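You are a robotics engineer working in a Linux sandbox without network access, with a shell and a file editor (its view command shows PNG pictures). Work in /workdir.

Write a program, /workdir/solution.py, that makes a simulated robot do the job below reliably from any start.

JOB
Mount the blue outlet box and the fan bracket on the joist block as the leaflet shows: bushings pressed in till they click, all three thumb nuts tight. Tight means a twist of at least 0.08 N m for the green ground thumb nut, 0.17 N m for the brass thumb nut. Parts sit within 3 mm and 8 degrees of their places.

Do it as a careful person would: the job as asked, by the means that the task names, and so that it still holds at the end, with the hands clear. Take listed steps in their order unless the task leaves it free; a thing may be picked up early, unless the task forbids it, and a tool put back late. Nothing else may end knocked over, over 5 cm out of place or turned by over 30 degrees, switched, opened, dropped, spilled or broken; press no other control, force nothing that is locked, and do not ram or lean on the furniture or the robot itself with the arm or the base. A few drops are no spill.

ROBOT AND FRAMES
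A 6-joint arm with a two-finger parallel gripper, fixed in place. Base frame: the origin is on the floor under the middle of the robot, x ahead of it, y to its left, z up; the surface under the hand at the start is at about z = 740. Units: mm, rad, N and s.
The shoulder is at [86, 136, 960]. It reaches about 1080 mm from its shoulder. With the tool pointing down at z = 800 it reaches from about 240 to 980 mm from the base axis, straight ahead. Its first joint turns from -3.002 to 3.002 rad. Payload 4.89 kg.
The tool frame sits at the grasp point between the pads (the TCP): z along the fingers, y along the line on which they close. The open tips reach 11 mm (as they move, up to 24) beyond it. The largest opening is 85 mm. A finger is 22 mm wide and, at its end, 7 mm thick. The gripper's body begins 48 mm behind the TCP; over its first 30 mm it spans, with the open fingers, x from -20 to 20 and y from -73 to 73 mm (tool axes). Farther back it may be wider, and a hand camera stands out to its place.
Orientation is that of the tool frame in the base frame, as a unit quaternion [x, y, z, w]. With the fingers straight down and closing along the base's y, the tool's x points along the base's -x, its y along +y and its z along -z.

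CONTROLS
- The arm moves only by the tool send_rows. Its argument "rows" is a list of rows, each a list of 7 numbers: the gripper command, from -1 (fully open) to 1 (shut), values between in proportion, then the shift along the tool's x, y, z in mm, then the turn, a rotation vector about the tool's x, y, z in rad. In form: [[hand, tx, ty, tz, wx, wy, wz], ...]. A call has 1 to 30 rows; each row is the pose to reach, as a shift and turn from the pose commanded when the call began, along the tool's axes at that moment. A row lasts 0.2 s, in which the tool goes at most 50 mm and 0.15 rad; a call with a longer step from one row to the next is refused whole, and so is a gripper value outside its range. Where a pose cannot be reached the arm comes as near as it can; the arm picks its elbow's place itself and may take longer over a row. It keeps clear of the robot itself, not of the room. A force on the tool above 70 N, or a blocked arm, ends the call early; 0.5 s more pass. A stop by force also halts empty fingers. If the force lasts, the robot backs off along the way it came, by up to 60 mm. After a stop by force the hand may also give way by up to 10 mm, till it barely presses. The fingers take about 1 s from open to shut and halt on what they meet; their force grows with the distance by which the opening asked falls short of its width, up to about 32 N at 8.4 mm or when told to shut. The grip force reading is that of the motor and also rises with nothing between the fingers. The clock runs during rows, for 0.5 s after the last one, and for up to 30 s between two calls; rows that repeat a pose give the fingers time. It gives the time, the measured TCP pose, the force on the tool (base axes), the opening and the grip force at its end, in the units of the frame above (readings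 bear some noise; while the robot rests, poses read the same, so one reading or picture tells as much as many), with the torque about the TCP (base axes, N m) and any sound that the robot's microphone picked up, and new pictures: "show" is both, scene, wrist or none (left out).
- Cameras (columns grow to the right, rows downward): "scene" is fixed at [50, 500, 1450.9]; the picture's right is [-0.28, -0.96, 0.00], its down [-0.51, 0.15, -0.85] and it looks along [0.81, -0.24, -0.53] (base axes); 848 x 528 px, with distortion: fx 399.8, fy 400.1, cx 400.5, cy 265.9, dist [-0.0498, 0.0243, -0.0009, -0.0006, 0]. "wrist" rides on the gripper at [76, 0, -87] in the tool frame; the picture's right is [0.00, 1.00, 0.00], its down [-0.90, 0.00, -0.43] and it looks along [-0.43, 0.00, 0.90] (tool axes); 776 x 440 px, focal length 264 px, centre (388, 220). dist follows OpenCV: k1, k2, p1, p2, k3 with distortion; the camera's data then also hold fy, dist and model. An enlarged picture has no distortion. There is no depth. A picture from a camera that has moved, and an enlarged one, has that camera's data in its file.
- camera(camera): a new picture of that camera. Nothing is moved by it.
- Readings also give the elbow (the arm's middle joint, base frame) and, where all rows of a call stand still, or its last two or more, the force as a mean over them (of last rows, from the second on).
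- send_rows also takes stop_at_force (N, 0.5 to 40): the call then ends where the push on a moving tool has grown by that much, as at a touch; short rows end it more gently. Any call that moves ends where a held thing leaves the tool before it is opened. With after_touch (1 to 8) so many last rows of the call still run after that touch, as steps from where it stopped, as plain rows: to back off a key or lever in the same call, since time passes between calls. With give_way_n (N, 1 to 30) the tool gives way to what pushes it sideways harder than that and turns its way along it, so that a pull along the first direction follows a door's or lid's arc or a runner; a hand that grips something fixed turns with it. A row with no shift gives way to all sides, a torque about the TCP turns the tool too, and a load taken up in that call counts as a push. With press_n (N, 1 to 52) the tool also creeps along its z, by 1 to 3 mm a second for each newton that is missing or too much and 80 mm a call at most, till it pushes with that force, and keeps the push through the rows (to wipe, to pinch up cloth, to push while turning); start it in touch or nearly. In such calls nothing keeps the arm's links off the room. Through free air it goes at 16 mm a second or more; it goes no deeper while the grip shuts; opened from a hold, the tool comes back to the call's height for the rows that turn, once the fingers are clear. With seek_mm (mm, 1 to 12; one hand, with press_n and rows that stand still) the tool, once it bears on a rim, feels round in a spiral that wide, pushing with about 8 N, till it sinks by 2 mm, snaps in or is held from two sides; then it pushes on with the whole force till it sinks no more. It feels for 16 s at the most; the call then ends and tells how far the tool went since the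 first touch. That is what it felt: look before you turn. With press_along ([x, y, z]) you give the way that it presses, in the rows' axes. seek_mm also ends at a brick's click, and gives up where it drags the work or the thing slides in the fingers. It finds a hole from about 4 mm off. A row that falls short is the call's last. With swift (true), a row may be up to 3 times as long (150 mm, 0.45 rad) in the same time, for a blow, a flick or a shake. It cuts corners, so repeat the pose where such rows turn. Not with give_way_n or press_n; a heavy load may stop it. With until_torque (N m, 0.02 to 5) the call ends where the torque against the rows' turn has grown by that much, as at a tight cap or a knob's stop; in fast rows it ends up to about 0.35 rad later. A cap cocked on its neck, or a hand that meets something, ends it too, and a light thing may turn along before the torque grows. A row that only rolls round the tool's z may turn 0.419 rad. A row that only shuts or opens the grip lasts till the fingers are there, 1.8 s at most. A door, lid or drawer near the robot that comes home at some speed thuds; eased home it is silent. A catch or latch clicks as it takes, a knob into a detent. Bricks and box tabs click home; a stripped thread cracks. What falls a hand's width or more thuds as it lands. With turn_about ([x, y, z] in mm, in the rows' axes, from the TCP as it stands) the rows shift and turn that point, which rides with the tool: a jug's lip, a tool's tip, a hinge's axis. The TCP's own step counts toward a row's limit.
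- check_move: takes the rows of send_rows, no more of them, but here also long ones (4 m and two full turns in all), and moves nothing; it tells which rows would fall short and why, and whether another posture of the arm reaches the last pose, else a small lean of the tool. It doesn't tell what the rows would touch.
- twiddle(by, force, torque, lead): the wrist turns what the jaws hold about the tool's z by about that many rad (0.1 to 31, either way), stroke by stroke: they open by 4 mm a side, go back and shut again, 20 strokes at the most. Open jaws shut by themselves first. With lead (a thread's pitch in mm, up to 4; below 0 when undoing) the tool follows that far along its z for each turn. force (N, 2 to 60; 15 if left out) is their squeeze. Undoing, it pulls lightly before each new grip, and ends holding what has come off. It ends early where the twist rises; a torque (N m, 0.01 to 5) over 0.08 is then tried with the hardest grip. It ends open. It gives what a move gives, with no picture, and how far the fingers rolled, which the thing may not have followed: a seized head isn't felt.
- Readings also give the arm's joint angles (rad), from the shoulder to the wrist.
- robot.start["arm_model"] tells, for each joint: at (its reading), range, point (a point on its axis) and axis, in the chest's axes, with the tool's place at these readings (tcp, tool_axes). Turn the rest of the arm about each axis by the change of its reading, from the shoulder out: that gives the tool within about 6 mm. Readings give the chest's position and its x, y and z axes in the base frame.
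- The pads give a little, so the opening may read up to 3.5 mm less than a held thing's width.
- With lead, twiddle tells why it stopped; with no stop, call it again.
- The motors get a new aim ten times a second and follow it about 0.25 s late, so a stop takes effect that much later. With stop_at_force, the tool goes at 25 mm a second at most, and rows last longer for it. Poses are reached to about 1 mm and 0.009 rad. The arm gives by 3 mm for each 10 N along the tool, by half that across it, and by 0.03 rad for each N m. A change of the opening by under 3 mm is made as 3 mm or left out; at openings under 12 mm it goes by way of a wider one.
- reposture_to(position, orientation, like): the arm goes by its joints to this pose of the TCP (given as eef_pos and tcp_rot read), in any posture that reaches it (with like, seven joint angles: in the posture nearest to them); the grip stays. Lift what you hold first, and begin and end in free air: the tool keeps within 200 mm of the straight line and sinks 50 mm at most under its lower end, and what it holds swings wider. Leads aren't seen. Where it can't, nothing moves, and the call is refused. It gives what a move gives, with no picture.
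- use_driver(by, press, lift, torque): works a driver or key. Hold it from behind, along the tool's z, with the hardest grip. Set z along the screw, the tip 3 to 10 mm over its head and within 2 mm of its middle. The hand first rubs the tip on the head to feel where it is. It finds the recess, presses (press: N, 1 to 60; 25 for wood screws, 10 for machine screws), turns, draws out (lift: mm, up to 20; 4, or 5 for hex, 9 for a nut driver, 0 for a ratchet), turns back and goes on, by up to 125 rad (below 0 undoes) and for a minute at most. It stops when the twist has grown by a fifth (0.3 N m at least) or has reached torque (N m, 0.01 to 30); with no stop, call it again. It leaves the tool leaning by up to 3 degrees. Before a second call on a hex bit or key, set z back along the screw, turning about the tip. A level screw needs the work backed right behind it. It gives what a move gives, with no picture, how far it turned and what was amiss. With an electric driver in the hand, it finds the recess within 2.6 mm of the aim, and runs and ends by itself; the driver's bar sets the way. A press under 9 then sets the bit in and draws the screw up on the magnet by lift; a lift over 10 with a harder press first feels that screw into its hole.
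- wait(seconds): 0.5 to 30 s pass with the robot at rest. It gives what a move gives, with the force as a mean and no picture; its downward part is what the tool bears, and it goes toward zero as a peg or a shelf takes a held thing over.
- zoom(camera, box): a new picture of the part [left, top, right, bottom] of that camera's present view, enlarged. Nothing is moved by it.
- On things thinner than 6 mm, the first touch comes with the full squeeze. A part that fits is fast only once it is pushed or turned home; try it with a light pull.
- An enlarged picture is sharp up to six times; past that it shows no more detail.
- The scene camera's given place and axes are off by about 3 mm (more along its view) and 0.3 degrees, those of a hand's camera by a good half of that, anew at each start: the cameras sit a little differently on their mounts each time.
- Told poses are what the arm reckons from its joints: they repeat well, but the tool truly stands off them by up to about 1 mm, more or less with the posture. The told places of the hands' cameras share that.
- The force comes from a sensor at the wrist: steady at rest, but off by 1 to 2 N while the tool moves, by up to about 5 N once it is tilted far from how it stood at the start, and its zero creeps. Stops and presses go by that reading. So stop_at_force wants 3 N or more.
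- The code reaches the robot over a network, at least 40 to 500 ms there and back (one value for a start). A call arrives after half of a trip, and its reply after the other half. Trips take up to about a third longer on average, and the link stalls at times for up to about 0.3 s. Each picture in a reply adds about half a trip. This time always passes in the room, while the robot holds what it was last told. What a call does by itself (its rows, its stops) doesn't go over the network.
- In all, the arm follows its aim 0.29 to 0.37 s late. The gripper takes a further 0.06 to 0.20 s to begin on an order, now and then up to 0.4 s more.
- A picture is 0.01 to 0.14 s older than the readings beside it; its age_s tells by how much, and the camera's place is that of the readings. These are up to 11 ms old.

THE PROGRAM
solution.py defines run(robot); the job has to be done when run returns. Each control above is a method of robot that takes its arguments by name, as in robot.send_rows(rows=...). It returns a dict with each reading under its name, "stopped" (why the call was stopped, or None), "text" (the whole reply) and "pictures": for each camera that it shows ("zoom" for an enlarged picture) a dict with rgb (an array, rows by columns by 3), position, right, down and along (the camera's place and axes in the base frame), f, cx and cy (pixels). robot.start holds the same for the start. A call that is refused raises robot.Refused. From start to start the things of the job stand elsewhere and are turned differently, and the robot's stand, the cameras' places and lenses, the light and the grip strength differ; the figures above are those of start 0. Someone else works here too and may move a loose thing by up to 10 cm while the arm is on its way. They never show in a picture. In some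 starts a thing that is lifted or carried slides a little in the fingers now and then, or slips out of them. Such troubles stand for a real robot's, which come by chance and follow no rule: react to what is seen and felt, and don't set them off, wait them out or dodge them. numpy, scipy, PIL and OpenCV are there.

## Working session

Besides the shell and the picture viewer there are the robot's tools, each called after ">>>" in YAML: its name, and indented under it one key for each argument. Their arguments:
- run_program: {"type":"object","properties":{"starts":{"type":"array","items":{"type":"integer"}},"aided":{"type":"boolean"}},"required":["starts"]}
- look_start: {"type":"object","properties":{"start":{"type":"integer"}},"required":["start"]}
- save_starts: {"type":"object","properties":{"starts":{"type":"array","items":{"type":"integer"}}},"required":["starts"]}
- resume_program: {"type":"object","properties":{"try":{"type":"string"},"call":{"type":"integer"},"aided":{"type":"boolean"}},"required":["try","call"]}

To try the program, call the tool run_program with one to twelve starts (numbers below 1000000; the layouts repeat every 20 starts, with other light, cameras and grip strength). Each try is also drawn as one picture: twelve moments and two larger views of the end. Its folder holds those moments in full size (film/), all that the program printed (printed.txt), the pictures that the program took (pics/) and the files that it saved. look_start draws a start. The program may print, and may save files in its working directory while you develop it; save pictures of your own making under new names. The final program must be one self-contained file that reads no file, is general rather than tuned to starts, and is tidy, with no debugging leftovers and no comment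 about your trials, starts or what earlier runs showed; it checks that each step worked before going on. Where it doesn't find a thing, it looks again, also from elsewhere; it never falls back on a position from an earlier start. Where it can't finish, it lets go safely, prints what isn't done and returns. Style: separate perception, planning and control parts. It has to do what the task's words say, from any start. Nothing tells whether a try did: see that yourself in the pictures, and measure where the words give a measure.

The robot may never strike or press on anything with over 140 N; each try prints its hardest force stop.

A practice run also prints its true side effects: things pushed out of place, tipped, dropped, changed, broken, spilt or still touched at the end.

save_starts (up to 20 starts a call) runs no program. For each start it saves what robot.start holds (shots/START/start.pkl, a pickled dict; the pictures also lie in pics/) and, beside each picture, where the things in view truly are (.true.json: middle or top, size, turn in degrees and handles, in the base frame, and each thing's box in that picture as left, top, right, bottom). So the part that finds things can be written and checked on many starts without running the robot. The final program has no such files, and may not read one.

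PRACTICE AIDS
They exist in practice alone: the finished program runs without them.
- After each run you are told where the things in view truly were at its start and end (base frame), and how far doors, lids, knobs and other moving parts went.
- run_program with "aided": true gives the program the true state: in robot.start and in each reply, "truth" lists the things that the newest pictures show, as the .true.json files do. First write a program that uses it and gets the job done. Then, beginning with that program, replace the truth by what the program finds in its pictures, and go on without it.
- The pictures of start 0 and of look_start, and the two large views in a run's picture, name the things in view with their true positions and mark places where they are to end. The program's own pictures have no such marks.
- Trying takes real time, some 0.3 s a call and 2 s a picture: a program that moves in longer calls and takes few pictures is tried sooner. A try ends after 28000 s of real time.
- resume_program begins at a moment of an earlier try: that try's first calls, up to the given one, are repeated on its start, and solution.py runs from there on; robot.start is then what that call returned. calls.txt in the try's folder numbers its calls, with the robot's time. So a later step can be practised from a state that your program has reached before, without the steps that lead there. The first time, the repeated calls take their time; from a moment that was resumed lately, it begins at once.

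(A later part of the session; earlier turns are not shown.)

```bash
cd /workdir && cat src/c_vision.py src/e_bench.py
```

```text
# ======================================================================================
# Perception: pictures and model fitting
# ======================================================================================

Body = namedtuple('Body', 'shape pose')
Fit = namedtuple('Fit', 'pose support merit')


class View:
    """A picture of the hand camera, with the camera's pose and what hides things in it."""

    def __init__(self, picture, tcp, mount, opening):
        axes = np.array([picture[name] for name in ('right', 'down', 'along')], float).T
        self.tool = pose(Rotation.from_matrix(axes).as_matrix() @ CAMERA_MOUNT[:3, :3].T, tcp)
        self.pose = self.tool @ mount
        self.hand = Body(fingers(round(opening)), self.tool)
        self.rgb = np.asarray(picture['rgb'], np.float32)
        self.f, self.centre = picture['f'], np.array([picture['cx'], picture['cy']]) - 0.5
        self.size = np.array(self.rgb.shape[1::-1])
        self.screens = []
        self.slopes = {}

    @property
    def eye(self):
        return self.pose[:3, 3]

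    def project(self, points):
        local = carry(inverse(self.pose), points)
        return self.centre + self.f * local[..., :2] / np.maximum(local[..., 2:], 1e-3)

    def ray(self, pixels):
        flat = (np.asarray(pixels, float) - self.centre) / self.f
        return unit(np.concatenate([flat, np.ones_like(flat[..., :1])], -1)) @ self.pose[:3, :3].T

    def on_plane(self, pixels, z):
        rays = self.ray(pixels)
        return self.eye + rays * (z - self.eye[2]) / rays[..., 2:]

    def holds(self, pixels, margin=0):
        return ((pixels >= margin) & (pixels <= self.size - 1 - margin)).all(-1)

    def scale_at(self, point):
        """Pixels per mm at a point."""
        return self.f / carry(inverse(self.pose), point)[2]

    def gradient(self, blur):
        """The colour gradient along columns and rows, in units of the picture's grain."""
        if blur not in self.slopes:
            smooth = cv2.GaussianBlur(self.rgb, (0, 0), blur)
            gx, gy = (cv2.Sobel(smooth, cv2.CV_32F, *order) for order in ((1, 0), (0, 1)))
            grain = np.percentile(np.sqrt((gx * gx + gy * gy).sum(2))[::3, ::3], 40) + 1.0
            self.slopes[blur] = gx / np.float32(grain), gy / np.float32(grain)
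        return self.slopes[blur]

    def directions(self, shrink):
        """The edges' doubled direction as (cos, sin) in a shrunk picture; 0 where it is plain."""
        if ('directions', shrink) not in self.slopes:
            small = cv2.resize(self.rgb, None, fx=shrink, fy=shrink, interpolation=cv2.INTER_AREA)
            small = cv2.GaussianBlur(small, (0, 0), 0.7)
            gx, gy = (cv2.Sobel(small, cv2.CV_32F, *order) for order in ((1, 0), (0, 1)))
            xx, yy, xy = (gx * gx).sum(2), (gy * gy).sum(2), (gx * gy).sum(2)
            grain = 9 * np.percentile(xx + yy, 40) + 400
            field = np.dstack([xx - yy, 2 * xy]) / (xx + yy + grain)[..., None]
            self.slopes['directions', shrink] = cv2.GaussianBlur(field, (0, 0), 0.7)
        return self.slopes['directions', shrink]

    def clear_of_hand(self):
        """A mask of the pixels that the robot's own fingers do not cover."""
        mask = np.zeros(self.rgb.shape[:2], np.uint8)
        for piece in self.hand.shape.solids:
            points = carry(self.tool, np.vstack([curve[0] for curve in piece.curves(3)]))
            ahead = points[(points - self.eye) @ self.pose[:3, 2] > 8]
            cv2.fillConvexPoly(mask, cv2.convexHull(self.project(ahead).astype(np.int32)), 1)
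        return ndimage.distance_transform_edt(mask == 0) > self.f / 22

    def screened(self, points):
        hidden = np.zeros(len(points), bool)
        for shape, place in [self.hand] + self.screens:
            back = inverse(place)
            hidden[~hidden] = shape.hides(carry(back, points[~hidden]), carry(back, self.eye))
        return hidden


def sample(image, pixels):
    pixels = np.asarray(pixels, np.float32)
    return cv2.remap(image, pixels[..., 0], pixels[..., 1], cv2.INTER_LINEAR,
                     borderMode=cv2.BORDER_REPLICATE)


def visible_edges(view, shape, place):
    points, tangents = shape.edges_from(carry(inverse(place), view.eye))
    world = carry(place, points)
    seen = view.holds(view.project(world), 4)
    seen[seen] = ~view.screened(world[seen])
    return points[seen], tangents[seen]


def draw_edges(view, place, points, tangents):
    """Where edge points fall in the picture, and their normals there."""
    pixels = view.project(carry(place, points))
    along = unit(view.project(carry(place, points + 0.1 * tangents)) - pixels)
    return pixels, np.stack([-along[..., 1], along[..., 0]], -1)


def find_edges(view, pixels, normals, reach):
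    """For each point: the offset along its normal to the likeliest edge, and a weight.

    The soft edges of shadows and of the sheen on round things weigh little.
    """
    steps = np.arange(-np.ceil(reach) - 4, np.ceil(reach) + 4.5)
    grid = pixels[:, None] + steps[:, None] * normals[:, None]
    gx, gy = (sample(image, grid) for image in view.gradient(1.2))
    nx, ny = normals[:, 0, None, None], normals[:, 1, None, None]
    across = np.linalg.norm(gx * nx + gy * ny, axis=-1)
    lengthwise = np.linalg.norm(gx * ny - gy * nx, axis=-1)[:, 4:-4]
    steps, before, here, after = steps[4:-4], across[:, 3:-5], across[:, 4:-4], across[:, 5:-3]
    peak = (here > before) & (here >= after) & (here > 1.8 * lengthwise) & (here > 1.8)
    flank = np.minimum(across[:, :-8], across[:, 8:]) / np.maximum(here, 1e-6)
    weight = peak * here ** 2 / (here ** 2 + 9) * np.clip((0.65 - flank) / 0.3, 0.1, 1)
    best = np.argmax(weight * np.exp(-(steps / reach) ** 2 * 1.5), 1)
    a, b, c = (profile[np.arange(len(best)), best] for profile in (before, here, after))
    offsets = steps[best] + np.clip((c - a) / np.maximum(2 * (2 * b - a - c), 1e-6), -1, 1)
    return offsets, weight[np.arange(len(best)), best]


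def edge_equations(view, place, points, tangents, reach):
    """Misfits (px), weights, and their derivatives by the body's and the camera's twist."""
    pixels, normals = draw_edges(view, place, points, tangents)
    offsets, weights = find_edges(view, pixels, normals, reach)
    relative = inverse(view.pose) @ place
    local = carry(relative, points)
    slope = np.c_[normals, -(normals * local[:, :2]).sum(1) / local[:, 2]] * view.f / local[:, 2:]
    own = slope @ relative[:3, :3]
    weights = weights / (1 + (offsets / (0.35 * reach)) ** 2)
    return (offsets, weights, np.c_[own, np.cross(points, own)],
            -np.c_[slope, np.cross(local, slope)])


def fit_pose(views, shape, place, reach=2.0, spread=(4, 4, 4, 0.2, 0.2, 0.2)):
    """Draws a shape onto the edges in the views, from a guess that is within reach (mm).

    spread tells how far each coordinate may leave the guess, in the shape's frame.
    support is the share of the visible edges that the pictures confirm; merit weighs the
    confirmed edges against the missing ones, to compare two fits of one shape.
    """
    guess, prior = place, np.diag(1 / np.square(spread))
    scales = [view.scale_at(carry(place, shape.middle)) for view in views]
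    for step, share in enumerate((1, 1, 0.7, 0.5, 0.35, 0.25, 0.15, 0.1, 0, 0)):
        if step in (0, 3, 7):
            edges = [visible_edges(view, shape, place) for view in views]
        matrix, vector = prior.copy(), -prior @ untwist(inverse(guess) @ place)
        confirmed = 0.0
        for view, scale, (points, tangents) in zip(views, scales, edges):
            if len(points):
                pixels = max(2.5, 0.25 * scale, share * reach * scale)
                offsets, weights, slopes, _ = edge_equations(view, place, points, tangents, pixels)
                matrix += slopes.T * weights @ slopes / pixels ** 2
                vector += slopes.T * weights @ offsets / pixels ** 2
                confirmed += np.minimum(2 * weights, 1).sum()
        place = place @ twist(np.linalg.solve(matrix, vector))
    count = sum(len(points) for points, _ in edges)
    return Fit(place, confirmed / max(count, 30), confirmed - 0.45 * count)


def slide(view, shape, guess, radius, normal=Z):
    """Slides a guess across the picture, within a plane, to where its edges match best."""
    middle = carry(guess, shape.middle)
    scale = view.scale_at(middle)
    shrink = min(1.0, 1 / round(max(1, 2 * scale * shape.radius ** 0.6 / 7)) * 2)
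    points, tangents = shape.edges_from(carry(inverse(guess), view.eye))
    pixels, normals = draw_edges(view, guess, points, tangents)
    doubled = np.c_[normals[:, 0] ** 2 - normals[:, 1] ** 2, 2 * normals[:, 0] * normals[:, 1]]
    span = int(np.ceil(radius * scale * shrink))
    field = np.pad(view.directions(shrink), ((2 * span + 1,) * 2, (2 * span + 1,) * 2, (0, 0)))
    corners = np.round((pixels + 0.5) * shrink - 0.5).astype(int) + span + 1
    corners = np.clip(corners, 0, np.array(field.shape[1::-1]) - 2 * span - 1)
    windows = np.lib.stride_tricks.sliding_window_view(field, (2 * span + 1,) * 2, (0, 1))
    scores = np.tensordot(doubled, windows[corners[:, 1], corners[:, 0]], 2)
    row, column = np.unravel_index(np.argmax(scores), scores.shape)
    ray = view.ray(view.project(middle) + (np.array([column, row]) - span) / shrink)
    moved = view.eye + ray * ((middle - view.eye) @ normal) / (ray @ normal)
    return scores[row, column] - 0.12 * len(points), shift(moved - middle) @ guess


def rock(view, shape, score, place, normal):
    """Turns a match about its own axes, in ever smaller steps, while that improves it."""
    for angle in np.array([8, 4, 2]) * DEG:
        for axis, sign in product((Z, X, Y), (1, -1)):
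            turned = place @ shift(shape.middle) @ turn(sign * angle * axis) @ shift(-shape.middle)
            score, place = max((score, place), slide(view, shape, turned, 6, normal),
                               key=lambda match: match[0])
    return place


def search(views, shape, guesses, radius, normal=Z, keep=4):
    """Fits of the most promising guesses, the best first. The first view leads."""
    matches = sorted((slide(views[0], shape, guess, radius, normal) for guess in guesses),
                     key=lambda match: -match[0])[:keep]
    fits = []
    for score, place in matches:
        if shape.radius > 40:
            place = rock(views[0], shape, score, place, normal)
        fit = fit_pose(views[:1], shape, place, 1.2 + shape.radius / 40, (6, 6, 6, 0.3, 0.3, 0.3))
        fits.append(fit_pose(views, shape, fit.pose, 1.5))
    return sorted(fits, key=lambda fit: -fit.merit)


def calibrate(views, shape, place):
    """The camera's true place on the hand, and the pose of the fixed shape in the views."""
    correction = np.eye(4)
    prior = np.diag(np.r_[np.zeros(6), 1 / np.square([2, 2, 2, 0.004, 0.004, 0.004])])
    edges = [visible_edges(view, shape, place) for view in views]
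    for reach in (18, 18, 14, 10, 8, 6, 4, 4, 3, 3, 3):
        matrix, vector = prior.copy(), -prior @ np.r_[np.zeros(6), untwist(correction)]
        for view, (points, tangents) in zip(views, edges):
            offsets, weights, own, lens = edge_equations(view, place, points, tangents, reach)
            slopes = np.c_[own, lens]
            matrix += slopes.T * weights @ slopes / reach ** 2
            vector += slopes.T * weights @ offsets / reach ** 2
        change = np.linalg.solve(matrix, vector)
        place, correction = place @ twist(change[:6]), correction @ twist(change[6:])
        for view in views:
            view.pose = view.tool @ CAMERA_MOUNT @ correction
    return CAMERA_MOUNT @ correction, place


# ======================================================================================
# Planning: what stands where, and where the arm can go
# ======================================================================================

class Trouble(Exception):
    """A step did not work as planned."""


class NotFound(Trouble):
    """A part cannot be found, wherever one looks."""


class Thing:
    """A loose part, or what may be one."""

    def __init__(self, kind, place, sureness=1.0):
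        self.kind, self.pose, self.sureness = kind, place, sureness
        self.failed_grasps = []

    @property
    def body(self):
        return Body(self.kind.shape, self.pose)

    @property
    def middle(self):
        return carry(self.pose, self.kind.shape.middle)


def gaps(bodies, points, limit):
    """The distances of points from the nearest body, up to a limit."""
    result = np.full(len(points), float(limit))
    for shape, place in bodies:
        near = ((points - carry(place, shape.middle)) ** 2).sum(1) < (shape.radius + limit) ** 2
        if near.any():
            result[near] = np.minimum(result[near],
                                      shape.distance(carry(inverse(place), points[near])))
    return result


class Bench:
    """The work place: table, board and block, the parts on them, and the room's other things."""

    CELL = 8.0
    CORNER = np.array([-480.0, -880.0, TABLE_TOP])
    CELLS = (150, 220, 70)

    def __init__(self, block):
        self.block = block
        self.frame = shift(block[:3, 3]) @ turn(heading(block[:3, 0]) * Z)
        self.loose, self.mounted = [], []
        self.grey = np.full(3, 100.0)
        self.room = np.full(self.CELLS, 200, np.float32)

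    @property
    def table(self):
        return self.frame[2, 3] + TABLE_TOP

    def standing(self, but=None):
        """The block and the parts, mounted or loose."""
        return self.fixed(but) + [thing.body for thing in self.loose if thing is not but]

    def fixed(self, but=None):
        return ([Body(BLOCK, self.block), Body(BLOCK_FOOT, self.block), Body(PEGS, self.frame)]
                + [thing.body for thing in self.mounted if thing is not but])

    def set_heights(self, heights):
        """Takes a map of how far the room's other things rise over the table."""
        levels = (np.arange(self.CELLS[2]) + 0.5) * self.CELL
        taken = heights[..., None] > levels
        outside, inside = (ndimage.distance_transform_edt(mask) for mask in (~taken, taken))
        self.room = (np.where(taken, 0.5 - inside, outside - 0.5) * self.CELL).astype(np.float32)

    def room_gaps(self, points):
        cells = (carry(inverse(self.frame), points) - self.CORNER) / self.CELL - 0.5
        return ndimage.map_coordinates(self.room, cells.T, order=1, mode='nearest')

    def ground_gaps(self, points):
        return np.minimum(BOARD.distance(carry(inverse(self.frame), points)),
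                          points[:, 2] - self.table)

    def gaps(self, points, but=None, limit=40):
        """Distances from the table and from all things of the kit."""
        return np.minimum(gaps(self.standing(but), points, limit), self.ground_gaps(points))

    def hit(self, start, direction):
        """Where a ray first meets the table, the board, the block or what is mounted on it."""
        fixed = [Body(BOARD, self.frame)] + self.fixed()
        end = (self.table - start[2]) / direction[2]
        steps = np.arange(end, max(0, end + 170 / direction[2]), -0.5)[::-1]
        points = start + steps[:, None] * direction
        inside = gaps(fixed, points, 1) < 0
        return points[np.argmax(inside) if inside.any() else -1]

    def hover(self, points):
        """How far a part's points float over the table and all that is fixed on it."""
        return np.minimum(gaps(self.fixed(), points, 40), self.ground_gaps(points)).min()

    def ground(self, point):
        return self.hit(np.r_[point[:2], self.table + 170], -Z)[2]

    def open_sight(self, eye, point, but=None):
        """Whether nothing stands between an eye and a point."""
        line = point + np.arange(25, length(eye - point), 3)[:, None] * unit(eye - point)
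        return self.gaps(line, but).min() > 5 and self.room_gaps(line).min() > 0


class Kinematics:
    """The arm's joints, from the robot's own description of them."""

    def __init__(self, start):
        model = start['arm_model']
        self.used = [i for i, axis in enumerate(model['axis']) if any(axis)]
        self.chest = pose(np.array(start['chest axes']).T, start['chest position'])
        self.at, self.range, self.points, self.axes = (
            np.array(model[name], float)[self.used] for name in ('at', 'range', 'point', 'axis'))
        self.tool = pose(Rotation.from_matrix(np.array(model['tool_axes']).T).as_matrix(),
                         model['tcp'])
        elbow, wrist, offset, _ = self.points[2:]
        knuckle = carry(self.tool, -242 * Z)
        self.balls = [(2, np.linspace(elbow, wrist, 7)), (3, np.linspace(wrist, offset, 3)),
                      (4, np.linspace(offset, knuckle, 3))]

    def links(self, joints):
        link, links = self.chest, []
        for angle, point, axis in zip(joints - self.at, self.points, self.axes):
            step = turn(angle * unit(axis))
            step[:3, 3] = point - step[:3, :3] @ point
            link = link @ step
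            links.append(link)
        return links

    def forward(self, joints):
        return self.links(joints)[-1] @ self.tool

    def spine(self, joints):
        """Points in the middle of the forearm and the wrist."""
        links = self.links(joints)
        return np.vstack([carry(links[index], points) for index, points in self.balls])

    def leeway(self, joints):
        """How far (rad) the joints are from their ends, from singular postures and from the mast.

        The mast stands behind the base; the upper arm meets it when it leans back on the left.
        """
        base, shoulder, elbow, _, wrist, _ = joints
        return min(*(joints - self.range[:, 0]), *(self.range[:, 1] - joints), elbow - 0.24,
                   np.sin(wrist) - 0.24, shoulder + 0.5 - 0.2 * base, base + 1.95)

    def solve(self, goal, joints=None, leeway=0.06):
        """The joint angles for a tool pose, elbow up; None where it is out of easy reach."""
        if joints is None:
            wrist = carry(goal, -242 * Z)
            base = heading(wrist[:2] - self.points[0, :2]) - 135 / length(wrist[:2])
            upright = swing(goal[:3, 2], -Z) @ goal
            joints = np.array([base, 0.2, 1.9, 2.1, np.pi / 2,
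                               wrap(base - heading(-upright[:3, 0]))])
        for _ in range(25):
            links = self.links(joints)
            tool = links[-1] @ self.tool
            miss = np.r_[goal[:3, 3] - tool[:3, 3],
                         300 * cv2.Rodrigues(goal[:3, :3] @ tool[:3, :3].T)[0].ravel()]
            if length(miss) < 0.05:
                joints[5] = wrap(joints[5])
                return joints if self.leeway(joints) > leeway else None
            axes = np.array([link[:3, :3] @ axis for link, axis in zip(links, self.axes)])
            arms = tool[:3, 3] - [carry(link, point) for link, point in zip(links, self.points)]
            slopes = np.c_[np.cross(axes, arms), 300 * axes].T
            step = np.linalg.solve(slopes.T @ slopes + 4 * np.eye(6), slopes.T @ miss)
            joints = joints + step / max(1, np.abs(step).max() / 0.5)
        return None
```

```bash
cd /workdir && cat src/f_plan.py src/g_arm.py
```

```text
# tool: the hand's pose; opening: the jaws' on the way there; lean: the angle about the tool's y
# between the fingers and the part's axis (0: straight, so it can be mounted as it is held);
# part: of the part's like poses, the one that suits the hand.
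Grasp = namedtuple('Grasp', 'tool opening lean part')
# grip: the part's pose in the tool frame.
Load = namedtuple('Load', 'thing grip')

CAMERA_UP_LIMIT, CAMERA_DOWN_LIMIT = 60 * DEG, 36 * DEG
STANDOFF, TALLEST_PART = 40.0, 60.0


def hand_down(facing):
    """The hand pointing down, its camera looking towards a heading."""
    return turn(facing * Z) @ turn(np.pi * Y)


def cheapest(options, extra_cost):
    """The option of least cost, from (cost, option) pairs and a dear function that adds to it."""
    best, least = None, np.inf
    for cost, option in sorted(options, key=lambda pair: pair[0]):
        if cost >= least:
            break
        cost += extra_cost(option)
        if cost < least:
            best, least = option, cost
    return best


class Planner:
    """Chooses ways, viewpoints, grasps and places that keep the arm clear of everything."""

    def __init__(self, kinematics, bench):
        self.kinematics, self.bench = kinematics, bench

    def arm_gap(self, joints):
        spine = self.kinematics.spine(joints)
        return min(self.bench.gaps(spine, limit=90).min(), self.bench.room_gaps(spine).min()) - 52

    def crowding(self, tools, opening, but=None, wanted=8.0):
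        """The cost of coming nearer to things than wanted; infinite for a touch or out of reach."""
        points, margins = hand_points(round(opening))
        nearest = wanted
        for tool in tools:
            world = carry(tool, points)
            if (self.bench.ground_gaps(world) - margins).min() < 0:
                return np.inf
            kit = (gaps(self.bench.standing(but), world, 30) - margins).min()
            joints = self.kinematics.solve(tool) if kit >= 0 else None
            if joints is None or self.kinematics.spine(joints)[:, 2].min() < self.bench.table + 70:
                return np.inf
            room = (self.bench.room_gaps(world) - margins).min()
            nearest = min(nearest, kit, room, self.arm_gap(joints))
        return wanted - nearest + 3 * max(0, -nearest)

    def turns_freely(self, tool):
        """Whether the hand reaches a pose and can turn a little either way there."""
        joints = self.kinematics.solve(tool)
        return joints is not None and abs(joints[5]) < self.kinematics.range[5, 1] - 0.25

    def way_gap(self, way, opening, load, floor=0.0):
        """The least gap along a way, given as joint angles; floor is a height to keep over."""
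        points, least = hand_points(round(opening))[0][::3], np.inf
        if load:
            points = np.vstack([points, carry(load.grip, load.thing.kind.shape.points[::2])])
        for joints in way:
            world = carry(self.kinematics.forward(joints), points)
            least = min(least, self.bench.gaps(world, load and load.thing).min(),
                        self.bench.room_gaps(world).min(), self.arm_gap(joints) + 10,
                        world[:, 2].min() - floor)
        return least

    def rise(self, start, height):
        """Joint angles from a pose up to a height, drawing in where the arm is stretched."""
        way, place = [self.kinematics.solve(start, leeway=-np.inf)], start
        while way[0] is not None and place[2, 3] < height - 0.1:
            up = min(20, height - place[2, 3]) * Z
            inward = unit(place[:3, 3] * (-1, -1, 0))
            steps = (shift(up + pull * inward) @ place for pull in (0, 8, 20, -15))
            leeway = min(0.06, self.kinematics.leeway(way[-1]) - 0.005)
            solved = ((step, self.kinematics.solve(step, way[-1], leeway)) for step in steps)
            place, joints = next(((p, j) for p, j in solved if j is not None), (None, None))
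            if joints is None:
                break
            way.append(joints)
        return way

    def way(self, start, goal, opening, load=None):
        """Poses from start to goal: up, across as low as is safe, and down."""
        best, widest = None, -np.inf
        for height in max(start[2, 3], goal[2, 3]) + np.array([0, 35, 70, 110, 160, 220, 280]):
            up, down = self.rise(start, height), self.rise(goal, height)[::-1]
            if up[0] is None or down[-1] is None:
                break
            turning = np.abs(down[0] - up[-1]) * (50, 50, 40, 20, 20, 7)
            across = np.linspace(up[-1], down[0], 3 + int(turning.max()))
            ends = min(self.way_gap([end], opening, load) for end in (up[0], down[-1]))
            gap = self.way_gap(across, opening, load, self.bench.table + TALLEST_PART)
            gap += min(0, self.way_gap(up + down, opening, load) - min(ends, 15) + 2)
            if length(start[:3, 3] - goal[:3, 3]) < 25 and gap > ends - 3:
                gap = np.inf
            if gap > widest + 3:
                best, widest = up + list(across[1:-1]) + down, gap
            if gap > 20:
                break
        if best is None:
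            raise Trouble('no way leads there')
        return [self.kinematics.forward(joints) for joints in best[1:-1]] + [goal]

    def viewpoint(self, point, distance, opening, facing=None, slant=25 * DEG, pitch=0.0, but=None):
        """A hand pose from which the camera sees a point, as nearly as possible as asked.

        slant is the angle of the line of sight from the plumb line, pitch that of the fingers.
        """
        facing = heading(point) if facing is None else facing
        options = []
        for aside, steeper, lean, farther in product(range(-150, 181, 30), (0, -15, 12, 25),
                                                     (0, 15, -15, 30), (1, 1.25, 1.55, 2)):
            sight, fingers_out = slant + steeper * DEG, pitch + lean * DEG
            if -8 * DEG < sight - fingers_out < 39 * DEG:
                hand = hand_down(facing + aside * DEG)
                eye = point - distance * farther * (hand @ turn(-sight * Y))[:3, 2]
                tool = hand @ turn(-fingers_out * Y)
                tool[:3, 3] = eye - tool[:3, :3] @ CAMERA_MOUNT[:3, 3]
                cost = abs(aside) / 15 + abs(steeper) / 5 + abs(lean) / 5 + 12 * (farther - 1)
                options.append((cost, tool))

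        def extra_cost(tool):
            hidden = not self.bench.open_sight(carry(tool, CAMERA_MOUNT[:3, 3]), point, but)
            return self.crowding([tool], opening, wanted=22) + 25 * hidden

        tool = cheapest(options, extra_cost)
        if tool is None:
            raise Trouble('no viewpoint within reach')
        return tool

    def grasp(self, thing, seats):
        """The best grasp of a part that is to go to one of the seats, unlike those that failed."""
        kind = thing.kind
        options = large_grasps(thing) if kind in LARGE else round_grasps(thing)
        outward = unit(thing.middle * (1, 1, 0))
        options = [(cost + 2 * (1 + grasp.tool[:3, 0] @ outward) + 2 * tilt_of(-grasp.tool)
                    + sum(15 for old in thing.failed_grasps
                          if length((old - grasp.tool)[:3, :3]) < 0.6), grasp)
                   for cost, grasp in options]

        def extra_cost(grasp):
            hold = inverse(grasp.part) @ grasp.tool
            if kind in LARGE and not any(self.turns_freely(seat @ hold) for seat in seats):
                return np.inf
            closed = self.crowding([grasp.tool], kind.width, thing, wanted=0)
            if closed == np.inf:
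                return closed
            way = [grasp.tool @ shift(0, 0, -back) for back in (0, STANDOFF / 2, STANDOFF)]
            return closed + self.crowding(way, grasp.opening, thing)

        grasp = cheapest(options, extra_cost)
        if grasp is None:
            raise Trouble(f'the hand cannot get at the {kind.name}')
        return grasp

    def set_down(self, load, near):
        """A hand pose that stands the held part on a free spot, as upright as the hand allows."""
        bench, kind = self.bench, load.thing.kind
        lean = np.arctan2(load.grip[0, 2], -load.grip[2, 2])
        pitch = np.clip(lean, -CAMERA_DOWN_LIMIT, CAMERA_UP_LIMIT)
        spots = carry(bench.frame, [(x, y, TABLE_TOP + 12) for x in range(-230, 130, 20)
                                    for y in range(-420, 460, 20)])
        local = carry(inverse(bench.frame), spots)
        edge = np.abs(np.maximum(np.abs(local[:, 0] - 25) - 120, np.abs(local[:, 1]) - 360))
        space = np.minimum(gaps(bench.standing(load.thing), spots, 130), bench.room_gaps(spots))
        reach = np.hypot(spots[:, 0], spots[:, 1])
        costs = (np.linalg.norm(spots - near, axis=1) / 60 + np.maximum(110 - space, 0) / 6
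                 + np.maximum(np.abs(reach - 590) - 130, 0) / 8)
        costs[(edge < kind.shape.radius + 18) | (space < kind.shape.radius + 25)] = np.inf
        options = []
        for index in np.argsort(costs)[:40]:
            for aside, less in product(range(-150, 181, 30), (0, 6, 15)):
                eased = pitch - np.sign(pitch) * min(abs(pitch), less * DEG)
                tool = hand_down(heading(spots[index]) + aside * DEG) @ turn(eased * Y)
                part = carry(tool @ load.grip, kind.shape.points)
                pads = carry(tool, fingers(round(kind.width)).points)
                tool[:2, 3] = spots[index, :2] - part.mean(0)[:2]
                tool[2, 3] = bench.ground(spots[index]) - min(part[:, 2].min(), pads[:, 2].min()) + 2
                options.append((costs[index] + abs(aside) / 45 + less, tool))
        tool = cheapest(options, lambda tool: self.crowding(
            [tool, shift(25 * Z) @ tool, tool @ shift(0, 0, -STANDOFF)], kind.width + 10,
            load.thing, wanted=15))
        if tool is None:
            raise Trouble(f'no room to set the {kind.name} down')
        return tool

    def seat_turn(self, load, seats, opening, lift):
        """Of the like poses of a part on its seat, the one at which the hand has most room."""
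        points, options = hand_points(round(opening))[0], []
        for seat in seats:
            tool = shift(lift * Z) @ seat @ inverse(load.grip)
            options.append((1 + tool[:3, 0] @ unit(seat[:3, 3] * (1, 1, 0)), (seat, tool)))

        def extra_cost(option):
            tool = option[1]
            if self.kinematics.solve(tool) is None:
                return np.inf
            tight = np.maximum(4 - gaps(self.bench.fixed(), carry(tool, points), 10), 0)
            return ((tight ** 2).sum() / 20
                    + self.crowding([shift(70 * Z) @ tool], opening, load.thing, wanted=0))

        best = cheapest(options, extra_cost)
        if best is None:
            raise Trouble(f'the hand cannot bring the {load.thing.kind.name} to its place')
        return best[0]


def straight_grasp(kind, place):
    """The hand along the part's axis, closing along the part's y."""
    return place @ shift(0, 0, kind.tips + tip_reach(kind.width)) @ turn(np.pi * Y)


def large_grasps(thing):
    """(cost, grasp) pairs: the bracket by its ring, the box by one of its walls."""
    kind = thing.kind
    if kind is FAN_BRACKET:
        holds = [(turn((side + spin) * DEG * Z), 12, abs(spin) / 10)
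                 for side in (0, 180) for spin in (0, -30, 30)]
    else:
        holds = [(turn(wall * np.pi / 2 * Z) @ shift(0, 58, 0) @ turn(side * np.pi * Z), 18, 0)
                 for wall in range(4) for side in (0, 1)]
    return [(cost + abs(lean) / 2 + 5 * bool(lean),
             Grasp(thing.pose @ hold @ shift(0, 0, kind.tips + 5) @ turn(lean * DEG * Y)
                   @ straight_grasp(kind, shift(0, 0, -kind.tips - 5 + abs(lean) / 8)),
                   kind.width + spare, lean * DEG, thing.pose))
            for hold, spare, cost in holds for lean in (0, -12, 12, -24, 24)]


def round_grasps(thing):
    """(cost, grasp) pairs for a turned part, however it lies."""
    kind, options = thing.kind, []
    middle = kind.shape.middle
    flipped = thing.pose @ shift(middle) @ turn(np.pi * X) @ shift(-middle)
    floor = carry(thing.pose, kind.shape.points)[:, 2].min()
    for place in (thing.pose, flipped)[:1 + kind.flips]:
        tilt = tilt_of(place)
        level = heading(place[2, :2])
        if np.sin(tilt) < 0.2:
            spins = np.arange(0, 360, 15)
        else:
            spins = np.add.outer((0, 180), (0, -12, 12, -25, 25) if tilt < 1 else (0,)).ravel()
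        for spin, lean in product(spins, np.arange(-180, 181, 6)):
            part = place @ turn((level + spin * DEG) * Z)
            turned = part @ turn((np.pi + lean * DEG) * Y)
            if not (turned[2, 2] < -np.cos(CAMERA_UP_LIMIT)
                    and turned[2, 0] > -np.sin(CAMERA_DOWN_LIMIT)):
                continue
            hold = straight_grasp(kind, part) if lean == 0 else leaning_grasp(kind, part, lean, floor)
            if hold is None:
                continue
            left = max(0, lean * DEG - CAMERA_UP_LIMIT, -lean * DEG - CAMERA_DOWN_LIMIT)
            cost = (12 + abs(lean) / 30 + 25 * left) * bool(lean) + 6 * abs(turned[2, 1])
            for spare, tight in ((12, 0), (6, 3)):
                options.append((cost + tight, Grasp(hold, kind.width + spare, lean * DEG, part)))
    return options


def leaning_grasp(kind, part, lean, floor):
    """The hand at an angle to the part's axis, with as much of the part as can be on the pads."""
    tool = part @ turn((np.pi + lean * DEG) * Y)
    tip = tip_reach(kind.width)
    spots = np.array([(x, 0, tip - depth) for x in np.arange(-8, 9, 1.0)
                      for depth in np.arange(0, 16, 1.0)])
    positions = carry(part, np.mean(kind.band) * Z) - spots @ tool[:3, :3].T
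    corners = positions[:, None] + np.array([(x, 0, tip) for x in (-11, 11)]) @ tool[:3, :3].T
    underside = ((corners - part[:3, 3]) @ part[:3, 2]).min(1)
    along = np.linspace(-0.5, 0.5, 15)[:, None] * np.ptp(kind.band) * (part[:3, 2] @ tool[:3, :3])
    line = spots[:, None] + along
    inset = np.minimum(PAD_HALF_WIDTH - np.abs(line[..., 0]), tip - line[..., 2])
    bearing = np.clip(inset, 0, 2.5).mean(1) / 2.5 * np.ptp(kind.band)
    merit = np.minimum(bearing, 12) + np.minimum(underside - 1, 0) * (abs(lean) <= 66)
    merit[(corners[..., 2].min(1) < floor + 1.5) | (bearing < min(3, np.ptp(kind.band) / 2))] = -99
    best = np.argmax(merit - 0.02 * np.abs(spots[:, 0]))
    return pose(tool[:3, :3], positions[best]) if merit[best] > -99 else None


# ======================================================================================
# Control
# ======================================================================================

class Arm:
    """Moves the arm to poses of the base frame and takes pictures with its camera."""

    def __init__(self, robot):
        self.robot, self.reply = robot, robot.start
        self.aim = self.pose
        self.asked = min(self.opening, FULL_OPENING)
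        self.mount = CAMERA_MOUNT
        self.lens = robot.start['pictures']['wrist']
        self.sounds = ''

    @property
    def pose(self):
        return pose(Rotation.from_quat(self.reply['tcp_rot']).as_matrix(), self.reply['eef_pos'])

    @property
    def opening(self):
        return self.reply['opening']

    @property
    def force(self):
        return np.array(self.reply['force'])

    def call(self, control, **arguments):
        try:
            self.reply = getattr(self.robot, control)(**arguments)
        except self.robot.Refused as refusal:
            raise Trouble(f'the robot refused a move: {refusal}') from None
        self.sounds += self.reply['text'].partition('heard:')[2]

    def follow(self, poses, **options):
        """Runs through poses, a row each; False if a force or an obstacle ended that early."""
        grip = float(np.clip(1 - 2 * self.asked / FULL_OPENING, -1, 1))
        for first in range(0, len(poses), 30):
            part, start = poses[first:first + 30], self.aim
            rows = [[grip, *untwist(inverse(start) @ place).tolist()] for place in part]
            self.call('send_rows', rows=rows, **options)
            self.aim = part[-1]
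            if self.reply['stopped']:
                self.aim = self.stopping_place([start] + part)
                return False
        return True

    def stopping_place(self, poses):
        """The pose that stays commanded after a stop: on the way, as far as the tool got."""
        here = self.pose
        way = [blend(a, b, share) for a, b in zip(poses, poses[1:])
               for share in np.linspace(0, 1, 2 + int(5 * length(b[:3, 3] - a[:3, 3])))]
        nearest = min(way, key=lambda place: length(place[:3, 3] - here[:3, 3])
                      + 100 * length(place[:3, :3] - here[:3, :3]))
        return nearest if length(nearest[:3, 3] - here[:3, 3]) < 3 else here

    def run_along(self, way, pace=40):
        """Follows a dense list of poses, starting and ending gently."""
        way = [self.aim] + list(way)
        steps = [untwist(inverse(a) @ b) for a, b in zip(way, way[1:])]
        marks = np.cumsum([0] + [max(length(s[:3]) / pace, length(s[3:]) / 0.13, 1e-6)
                                 for s in steps])
        count = int(np.ceil(marks[-1])) + 2
        paces = np.minimum(np.minimum(np.arange(count), np.arange(count)[::-1]) + 1, 3) / 3
        places = np.interp(np.cumsum(paces) / paces.sum() * marks[-1], marks, range(len(way)))
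        index = np.minimum(places.astype(int), len(way) - 2)
        rows = [blend(way[i], way[i + 1], place - i) for i, place in zip(index, places)]
        if not self.follow(rows + rows[-1:]):
            raise Trouble('the move was cut short: ' + str(self.reply['stopped']))
        miss = untwist(inverse(self.aim) @ self.pose)
        if length(miss[:3]) > 2 or length(miss[3:]) > 0.012:
            goal, self.aim = self.aim, self.pose
            if length(miss[:3]) > 12 or length(miss[3:]) > 0.1 or not self.follow([goal] * 2):
                raise Trouble('the arm did not get where it was sent')

    def move(self, goal, pace=30):
        self.run_along([goal], pace)

    def feel(self, offset, force=4.0, pace=2.0):
        """Shifts slowly in a straight line; False if it met something on the way."""
        count = max(1, int(np.ceil(length(offset) / pace)))
        return self.follow([shift(offset * (i + 1) / count) @ self.aim for i in range(count)],
                           stop_at_force=force)

    def settle(self, position, tolerance=0.35):
        """Corrects the aim until the TCP reads as near to a position as the arm can get it."""
        for tries in range(6):
            miss = position - self.pose[:3, 3]
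            if length(miss * (1, 1, 0.6)) < tolerance + 0.08 * tries:
                break
            self.follow([shift(0.7 * miss) @ self.aim] * 2)

    def grip(self, opening):
        self.asked = float(np.clip(opening, 0, FULL_OPENING))
        self.follow([self.aim] * 3)

    def twiddle(self, **how):
        self.call('twiddle', **how)
        roll = untwist(inverse(self.aim) @ self.pose)[5]
        self.aim = pose((self.aim @ turn(roll * Z))[:3, :3], self.pose[:3, 3])
        self.asked = self.opening

    def view(self, picture):
        return View(picture, self.reply['eef_pos'], self.mount, self.opening)

    def wide_view(self):
        return self.view(self.robot.camera(camera='wrist')['pictures']['wrist'])

    def close_view(self, points, margin):
        """An enlarged picture that holds the points and so many mm around them."""
        local = carry(inverse(self.pose @ self.mount), np.atleast_2d(points))
        local[:, 2] = np.maximum(local[:, 2], 20)
        size = np.array(self.lens['rgb'].shape[1::-1])
        pixels = (self.lens['cx'], self.lens['cy']) + self.lens['f'] * local[:, :2] / local[:, 2:]
        around = self.lens['f'] * margin / local[:, 2:] * (1 + (local[:, :2] / local[:, 2:]) ** 2)
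        low, high = (np.clip(edge, 0, size) for edge in ((pixels - around).min(0),
                                                         (pixels + around).max(0)))
        half = size / 2 * np.clip(((high - low) / size).max(), 1 / 6, 1)
        middle = np.clip((low + high) / 2, half, size - half)
        box = np.r_[middle - half, middle + half].round().astype(int).tolist()
        return self.view(self.robot.zoom(camera='wrist', box=box)['pictures']['zoom'])
```

```bash
cd /workdir && cat src/i_job.py src/z_run.py
```

```text
# ======================================================================================
# The job
# ======================================================================================

TABLE_GUESS = 740.0

# seat: the part's pose in the block's frame; entry: how far above that it meets its stud or hole;
# release: how far above it the fingers let go.
Step = namedtuple('Step', 'kind seat entry release')


def on_studs(kind, height, release):
    return [Step(kind, shift(*at, height), STUD_TOP - height, release) for at in STUDS]


STEPS = ([Step(OUTLET_BOX, np.eye(4), STUD_TOP, 0),
          Step(GREEN_NUT, shift(0, 0, BOSS_TOP), GROUND_STUD_TOP - BOSS_TOP, 0)]
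         + [Step(CABLE_BUSHING, shift(*at, BOX_FLOOR - 6), 6, 0) for at in CABLE_HOLES]
         + on_studs(STEEL_SPACER, 3, 13) + on_studs(RUBBER_ISOLATOR, 39, 0)
         + [Step(FAN_BRACKET, shift(0, 0, 48) @ turn(-45 * DEG * Z), STUD_TOP - 48, 0)]
         + on_studs(WIDE_WASHER, 51, 3.5) + on_studs(BRASS_NUT, 53, 0))

# pitch and torque (N m) to tighten it with; start: how far above its seat the nut meets the thread;
# tips: how far above the seat the fingertips stay while they turn it.
Thread = namedtuple('Thread', 'pitch torque start tips')
THREADS = {GREEN_NUT.name: Thread(0.8, 0.125, 4.3, 4.0), BRASS_NUT.name: Thread(1.0, 0.23, 7.0, 7.3)}

# A part that has been brought to its place, its pose once it is home, and the hand's rotation.
Placed = namedtuple('Placed', 'thing seat hand')
HARDEST_PRESS, ATTEMPTS = 52.0, 7


class Fitter:
    """Looks, plans and moves, step by step."""

    def __init__(self, robot):
        self.arm = Arm(robot)
        self.kinematics = Kinematics(robot.start)
        self.bench = self.planner = self.load = self.placed = None
        self.wide_views = []

    # ---- moving and looking

    def go(self, goal, pace=40):
        way = self.planner.way(self.arm.aim, goal, self.arm.opening, self.load)
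        self.arm.run_along(way, pace)

    def picture(self, points, margin, but=None):
        view = self.arm.close_view(points, margin)
        view.screens = self.bench.standing(but)
        return view

    def look_at(self, point, distance, margin, but=None, **how):
        self.go(self.planner.viewpoint(point, distance, self.arm.opening, but=but, **how))
        return self.picture(point, margin, but)

    # ---- getting to know the bench

    def suppose_block(self, block):
        """Sets up a bench around a block, with everything taken to be high until it is seen."""
        self.bench = Bench(block)
        self.bench.set_heights(np.full(Bench.CELLS[:2], float(TALLEST_THING)))
        self.planner = Planner(self.kinematics, self.bench)

    def find_block(self):
        arm = self.arm
        views = [arm.view(arm.lens)]
        for aside in np.array([0, -45, 45, -90, 90, 0]) * DEG:
            for frame in board_guesses(views, TABLE_GUESS, 2):
                self.suppose_block(frame)
                view = self.look_at(frame[:3, 3], 440, 130, slant=20 * DEG)
                view.screens = []
                guesses = [frame @ turn(angle * DEG * Z) for angle in (-6, 0, 6)]
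                fit = search([view], BLOCK, guesses, 30, keep=2)[0]
                if fit.support > 0.5 and tilt_of(fit.pose) < 3 * DEG:
                    self.suppose_block(shift(fit.pose[:3, 3]) @ turn(heading(fit.pose[:3, 0]) * Z))
                    return
            self.go(turn(aside * Z) @ shift(480, 0, TABLE_GUESS + 400) @ hand_down(0))
            views.append(arm.wide_view())
        raise Trouble('the joist block is nowhere to be seen')

    def scan(self, rows=(-150, 30, 210), columns=(-330, 20, 370), aside=0.0):
        """Wide and enlarged pictures from above a grid of bench points."""
        wide, close = [], []
        facing = heading(self.bench.frame[:3, 0]) + aside
        self.arm.grip(FULL_OPENING)
        for number, x in enumerate(rows):
            for y in columns[::-1 if number % 2 else 1]:
                point = carry(self.bench.frame, (x, y, TABLE_TOP))
                self.go(self.planner.viewpoint(point, 480, FULL_OPENING, facing, 18 * DEG, 8 * DEG))
                wide.append(self.arm.wide_view())
                close.append(self.arm.close_view(point, 120))
        return wide, close

    def calibrate_camera(self):
        """Finds the camera's true place on the hand and the block's exact pose."""
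        block, views = self.bench.block, []
        for aside, slant, pitch in ((0, 40, 20), (60, 25, 0), (125, 25, 0), (0, 0, -20),
                                    (-60, 45, 20), (-125, 25, 0), (-30, 20, 0)):
            views.append(self.look_at(carry(block, 10 * Z), 250, 100, slant=slant * DEG,
                                      facing=heading(block[:3, 0]) + aside * DEG, pitch=pitch * DEG))
            views[-1].screens = []
        self.arm.mount, block = calibrate(views, BLOCK, block)
        if np.median([support_of(view, BLOCK, block) for view in views]) < 0.5:
            raise Trouble('the joist block cannot be measured')
        self.suppose_block(block)
        return views

    def survey(self):
        self.find_block()
        wide, close = self.scan()
        self.bench.set_heights(obstacle_heights(wide, self.bench))
        self.calibrate_camera()
        for view in wide + close:
            view.pose = view.tool @ self.arm.mount
        self.wide_views = wide
        self.bench.grey = board_grey(wide, self.bench)
        self.take_stock(wide, close)

    def missing(self, kinds):
        """How many parts of each of the kinds are still needed but not known."""
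        known = [thing.kind for thing in self.bench.loose + self.bench.mounted]
        counts = {kind: sum(step.kind is kind for step in STEPS) - known.count(kind) for kind in kinds}
        return {kind: count for kind, count in counts.items() if count > 0}

    def take_stock(self, wide, close):
        """Adds the needed parts that the views show; doubtful ones only after a closer look."""
        bench = self.bench
        for views, kinds in ((wide, LARGE), (close, SMALL)):
            bench.set_heights(obstacle_heights(self.wide_views, bench))
            for thing in find_parts(views, self.missing(kinds), bench):
                if self.missing([thing.kind]):
                    bench.loose.append(thing)
                    if thing.sureness < 0.75 and not self.inspect(thing):
                        bench.loose.remove(thing)
        bench.set_heights(obstacle_heights(self.wide_views, bench))

    def inspect(self, thing):
        """Measures a loose part from two sides; False if it is not where it was thought to be."""
        kind, size = thing.kind, thing.kind.shape.radius
        views, guesses = [], []
        for aside in (-30 * DEG, 30 * DEG):
            views.append(self.look_at(thing.middle, 160 + size, size + 22, thing,
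                                      facing=heading(thing.middle) + aside, slant=30 * DEG,
                                      pitch=14 * DEG))
            seen = recognise(views[-1], kind, thing.middle, self.bench, 16)
            guesses.append(seen.pose)
            if seen.sureness > 0.5:
                thing.pose = seen.pose
        seen = triangulate(views, kind, guesses, self.bench)
        if seen.sureness > 0.45:
            thing.pose, thing.sureness = seen.pose, seen.sureness
        return seen.sureness > 0.45

    def look_for(self, thing):
        """Forgets a part that is not where it was, and looks for it around that place."""
        self.bench.loose.remove(thing)
        x, y, _ = carry(inverse(self.bench.frame), thing.middle)
        for aside in np.array([0, 80, -50]) * DEG:
            if self.missing([thing.kind]):
                self.take_stock(*self.scan([x], [y], aside))

    def locate(self, kind):
        """A loose part of a kind, freshly measured. Sweeps the bench anew if none is known."""
        sweeps = [dict(rows=(-220, -60, 120), columns=(-450, -150, 150, 450), aside=aside * DEG)
                  for aside in (50, -50)]
        for _ in range(8):
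            known = [thing for thing in self.bench.loose if thing.kind is kind]
            if known:
                if self.inspect(known[-1]):
                    return known[-1]
                self.look_for(known[-1])
            elif sweeps:
                self.take_stock(*self.scan(**sweeps.pop()))
        raise NotFound(f'the {kind.name} is nowhere to be seen')

    # ---- taking a part

    def pick(self, thing, seats):
        """Grips a part and lifts it a little."""
        arm, kind = self.arm, thing.kind
        grasp = self.planner.grasp(thing, seats)
        arm.grip(grasp.opening)
        ready = grasp.tool @ shift(0, 0, -STANDOFF)
        self.go(ready)
        thing.failed_grasps.append(grasp.tool)
        view = self.picture(thing.middle, kind.shape.radius + 6, thing)
        if support_of(view, kind.shape, thing.pose) < 0.3:
            raise Trouble(f'the {kind.name} has moved')
        arm.settle(ready[:3, 3], 0.5)
        arm.feel(STANDOFF * grasp.tool[:3, 2], 5)
        if length(arm.pose[:3, 3] - grasp.tool[:3, 3]) > 2.5:
            arm.move(ready)
            raise Trouble(f'the fingers met something at the {kind.name}')
        arm.grip(kind.width - (5 if kind is RUBBER_ISOLATOR else 9))
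        thing.pose = grasp.part
        grip = inverse(arm.pose) @ grasp.part
        grip[1, 3] = (inverse(grasp.tool) @ grasp.part)[1, 3]
        self.load = Load(thing, grip)
        arm.move(shift(25 * Z) @ arm.aim, 10)
        self.measure_load()
        thing.failed_grasps.clear()

    def jaws_hold(self):
        """Whether something keeps the jaws from closing as far as they are told to."""
        return self.arm.reply['finger_force'] > 3 and self.arm.opening > self.arm.asked + 1

    def measure_load(self, also=np.empty((0, 3))):
        """Finds how the part lies in the fingers, from a picture that also holds other points."""
        thing, grip = self.load
        points = carry(self.arm.pose @ grip, thing.kind.shape.points[::5])
        view = self.picture(np.vstack([points, also]), 7, thing)
        fit = held_part(view, thing.kind, grip)
        if fit.support < (0.4 if thing.kind in LARGE else 0.0 if self.jaws_hold() else 0.6):
            raise Trouble(f'the {thing.kind.name} is not in the fingers')
        if fit.support > 0.3:
            self.load = Load(thing, fit.pose)
        view.screens.append(Body(thing.kind.shape, view.tool @ self.load.grip))
        return view

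    def let_go(self, spare):
        """Opens a little and draws the hand back."""
        arm, thing = self.arm, self.load.thing
        thing.pose, self.load = arm.pose @ self.load.grip, None
        arm.grip(max(thing.kind.width + spare, arm.opening))
        arm.move(arm.aim @ shift(0, 0, -STANDOFF), 12)

    def set_down(self):
        """Stands the held part on a free spot."""
        goal = self.planner.set_down(self.load, self.load.thing.middle)
        self.go(shift(20 * Z) @ goal, 25)
        self.arm.feel(-24 * Z, 3, 1.0)
        self.let_go(12)

    def held_straight(self):
        """Whether the part can be mounted as it is held."""
        kind, grip = self.load.thing.kind, self.load.grip
        lean, aside = tilt_of(-grip), abs(grip[0, 3])
        if kind.name in THREADS:
            return lean < 4 * DEG and aside < 2
        return kind in LARGE or lean < 10 * DEG

    def fetch(self, step):
        """Takes the part for a step; one that lies or leans is stood up first."""
        kind = step.kind
        for _ in range(5):
            if not self.load:
                self.pick(self.locate(kind), self.seats_of(step))
            if self.held_straight():
                return
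            self.set_down()
        raise Trouble(f'the {kind.name} does not stay upright')

    # ---- mounting it

    def host_of(self, step):
        """The body whose stud or hole takes a part."""
        inside = step.kind in (GREEN_NUT, CABLE_BUSHING)
        return self.bench.mounted[0].body if inside else Body(BLOCK, self.bench.block)

    def seats_of(self, step):
        """The like poses that a part may have when it is mounted."""
        turns = 2 if step.kind is OUTLET_BOX else 1 if step.kind is FAN_BRACKET else 24
        seat = self.host_of(step).pose @ step.seat
        return [seat @ turn(2 * np.pi * n / turns * Z) for n in range(turns)]

    def offer(self, step):
        """Holds the part just over its stud or hole."""
        kind, host = step.kind, self.host_of(step)
        seat = self.planner.seat_turn(self.load, self.seats_of(step), kind.width + 6, step.release)
        hand = seat @ inverse(self.load.grip)
        self.placed = Placed(self.load.thing, seat, hand[:3, :3])
        self.go(shift((step.entry + 30) * Z) @ hand, 25)
        view = self.measure_load(carry(seat, [(x, y, step.entry) for x in (-8, 8) for y in (-8, 8)]))
        if not self.held_straight():
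            raise Trouble(f'the {kind.name} has turned in the fingers')
        view.screens = [body for body in view.screens if body.shape is not host.shape]
        seat = shift(drift_of(view, host)) @ seat
        self.placed = self.placed._replace(seat=seat)
        goal = shift((step.entry + 6) * Z) @ seat @ inverse(self.load.grip)
        self.arm.move(goal, 12)
        self.arm.settle(goal[:3, 3])

    def height_over_seat(self):
        return (self.arm.pose @ self.load.grip)[2, 3] - self.placed.seat[2, 3]

    def lower(self, step):
        """Lowers the part by feel; where it catches, tries again a little to the side."""
        arm, start = self.arm, self.arm.aim
        thread = THREADS.get(step.kind.name)
        enough = thread.start + 1.2 if thread else step.release + 2.5
        asides = [radius * turn(angle * DEG * Z)[:3, 0]
                  for radius, step_angle in ((0, 360), (1.1, 90), (2.0, 60))
                  for angle in range(0, 360, step_angle)]
        for aside in asides:
            if aside.any():
                arm.move(shift(aside - 3 * Z) @ start, 8)
            arm.feel((step.release - self.height_over_seat() - 2 * (step.release == 0)) * Z, 6, 1.5)
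            if self.height_over_seat() < enough:
                return
        arm.move(start, 8)
        raise Trouble(f'the {step.kind.name} does not go onto its place')

    def place(self, step):
        """Puts the held part on its stud or into its hole; a nut is given its first turns."""
        self.offer(step)
        self.arm.sounds = ''
        self.lower(step)
        thread = THREADS.get(step.kind.name)
        if thread:
            self.arm.twiddle(by=12, force=15, torque=thread.torque, lead=thread.pitch)
        self.let_go(6)

    def reach_over(self, height, opening):
        """Brings the fingertips to a height over the seat, the last stretch straight down."""
        _, seat, hand = self.placed
        goal = pose(hand, carry(seat, (height + tip_reach(opening)) * Z))
        self.arm.grip(opening)
        self.go(shift(25 * Z) @ goal, 25)
        self.arm.settle(goal[:3, 3] + 25 * Z, 0.5)
        if not self.arm.feel(-25 * Z, 6):
            raise Trouble('the fingers met something on their way down')

    def tighten(self, step):
        """Runs a nut down its stud until it holds the torque."""
        arm, thread, opening = self.arm, THREADS[step.kind.name], step.kind.width + 10
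        self.reach_over(thread.tips + 1, opening)
        position = carry(self.placed.seat, (thread.tips + tip_reach(step.kind.width)) * Z)
        for _ in range(5):
            arm.grip(opening)
            arm.settle(position, 0.5)
            arm.twiddle(by=15, force=15, torque=thread.torque, lead=thread.pitch / 4)
            outcome = str(arm.reply['stopped'])
            if 'torque asked' in outcome or 'nothing' in outcome:
                break
        arm.grip(opening)
        arm.move(shift(STANDOFF * Z) @ arm.aim, 12)
        if 'torque asked' not in outcome:
            raise Trouble(f'the {step.kind.name} is not tight')

    def press_home(self):
        """Presses on a bushing's flange with the fingertips until it clicks."""
        arm = self.arm
        self.reach_over(24, 13)
        above, idle = arm.aim, arm.force[2]
        arm.feel(-8 * Z, 4, 1.0)
        for _ in range(12):
            missing = HARDEST_PRESS - (arm.force[2] - idle)
            if 'snap' in arm.sounds or missing < 2:
                break
            arm.follow([shift(-min(4, missing / 3) * Z) @ arm.aim] * 4)
        arm.move(shift(30 * Z) @ above, 8)
        if 'snap' not in arm.sounds:
            raise Trouble('the bushing has not clicked')

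    def measure_seated(self, thing, seat, lifts=(0,)):
        """Fits a part on its seat, or so many mm above it, from two sides."""
        shape = thing.kind.shape
        views = [self.look_at(carry(seat, shape.middle), 160 + shape.radius, shape.radius + 12,
                              thing, facing=heading(seat[:3, 3]) + aside * DEG, slant=28 * DEG,
                              pitch=14 * DEG) for aside in (-40, 40)]
        fits = [fit_pose(views, shape, fit_pose(views, shape, shift(lift * Z) @ seat, 2.5).pose, 1.0)
                for lift in lifts]
        return max(fits, key=lambda fit: fit.merit)

    def check_placed(self, step):
        """Looks at the place; gives the placed part's pose there relative to its seat, or None."""
        thing, seat, _ = self.placed
        fit = self.measure_seated(thing, seat, np.arange(0, min(step.entry, 12), 3.0))
        miss = inverse(seat) @ fit.pose
        if fit.support < 0.4 or length(miss[:2, 3]) > 5:
            return None
        thing.pose = fit.pose
        return miss

    def secure(self, step):
        """Makes the placed part fast and checks that it sits."""
        kind, thing = step.kind, self.placed.thing
        if kind.name in THREADS:
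            self.tighten(step)
        elif kind is CABLE_BUSHING:
            self.press_home()
        miss = self.check_placed(step)
        if miss is None or length(miss[:3, 3]) > 2.8 or tilt_of(miss) > 6 * DEG:
            raise Trouble(f'the {kind.name} does not sit right')
        self.bench.loose.remove(thing)
        self.bench.mounted.append(thing)
        self.placed = None
        if kind is GREEN_NUT:
            box = self.bench.mounted[0]
            box.pose = self.measure_seated(box, box.pose).pose

    # ---- the whole of it

    def rise_to(self, height, pace):
        way = self.planner.rise(self.arm.aim, height)
        poses = [self.kinematics.forward(joints) for joints in way[1:]]
        self.arm.run_along(poses or [self.arm.aim], pace)

    def get_clear(self):
        """Lifts the hand after a mishap and notes where a lost part may have fallen."""
        arm = self.arm
        arm.aim = arm.pose
        if self.load and not self.jaws_hold():
            thing = self.load.thing
            thing.pose, self.load = arm.pose @ self.load.grip, None
            thing.pose[2, 3] = self.bench.ground(thing.middle)
            arm.grip(thing.kind.width + 6)
        self.rise_to(arm.aim[2, 3] + 40, 12)

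    def recover(self, step, keep_part):
        """Sorts things out after a mishap: a part is left in its place only if it lies well there."""
        self.get_clear()
        if self.load and not keep_part:
            self.set_down()
        elif self.placed and not self.load:
            miss = self.check_placed(step)
            if miss is not None:
                fastens = step.kind.name in THREADS or step.kind is CABLE_BUSHING
                highest = step.entry + 2 if fastens else 2.8
                if length(miss[:3, 3]) < highest and tilt_of(miss) < 6 * DEG * (1 + fastens):
                    return
        self.placed = None

    def carry_out(self, step):
        """Does one step, trying again after mishaps."""
        for attempt in range(ATTEMPTS):
            try:
                if attempt:
                    self.recover(step, keep_part=attempt % 3)
                if not self.placed:
                    self.fetch(step)
                    self.place(step)
                return self.secure(step)
            except NotFound:
                raise
            except Trouble as trouble:
                print(f'Trying again: {trouble}.')
        raise Trouble(f'the {step.kind.name} could not be mounted')

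    def stand_back(self):
        """Puts down whatever is held and leaves the hand high over the bench."""
        self.get_clear()
        if self.load:
            self.set_down()
        self.rise_to(self.bench.table + 300, 40)


def run(robot):
    fitter, left = Fitter(robot), list(STEPS)
    try:
        fitter.survey()
        while left:
            fitter.carry_out(left[0])
            left.pop(0)
        print('All parts are mounted; the bushings have clicked and the nuts are tight.')
    except Trouble as trouble:
        print(f'Stopped: {trouble}. Not mounted: ' + ', '.join(step.kind.name for step in left) + '.')
    try:
        if fitter.planner:
            fitter.stand_back()
    except Trouble as trouble:
        print(f'The hand could not stand back: {trouble}.')
```

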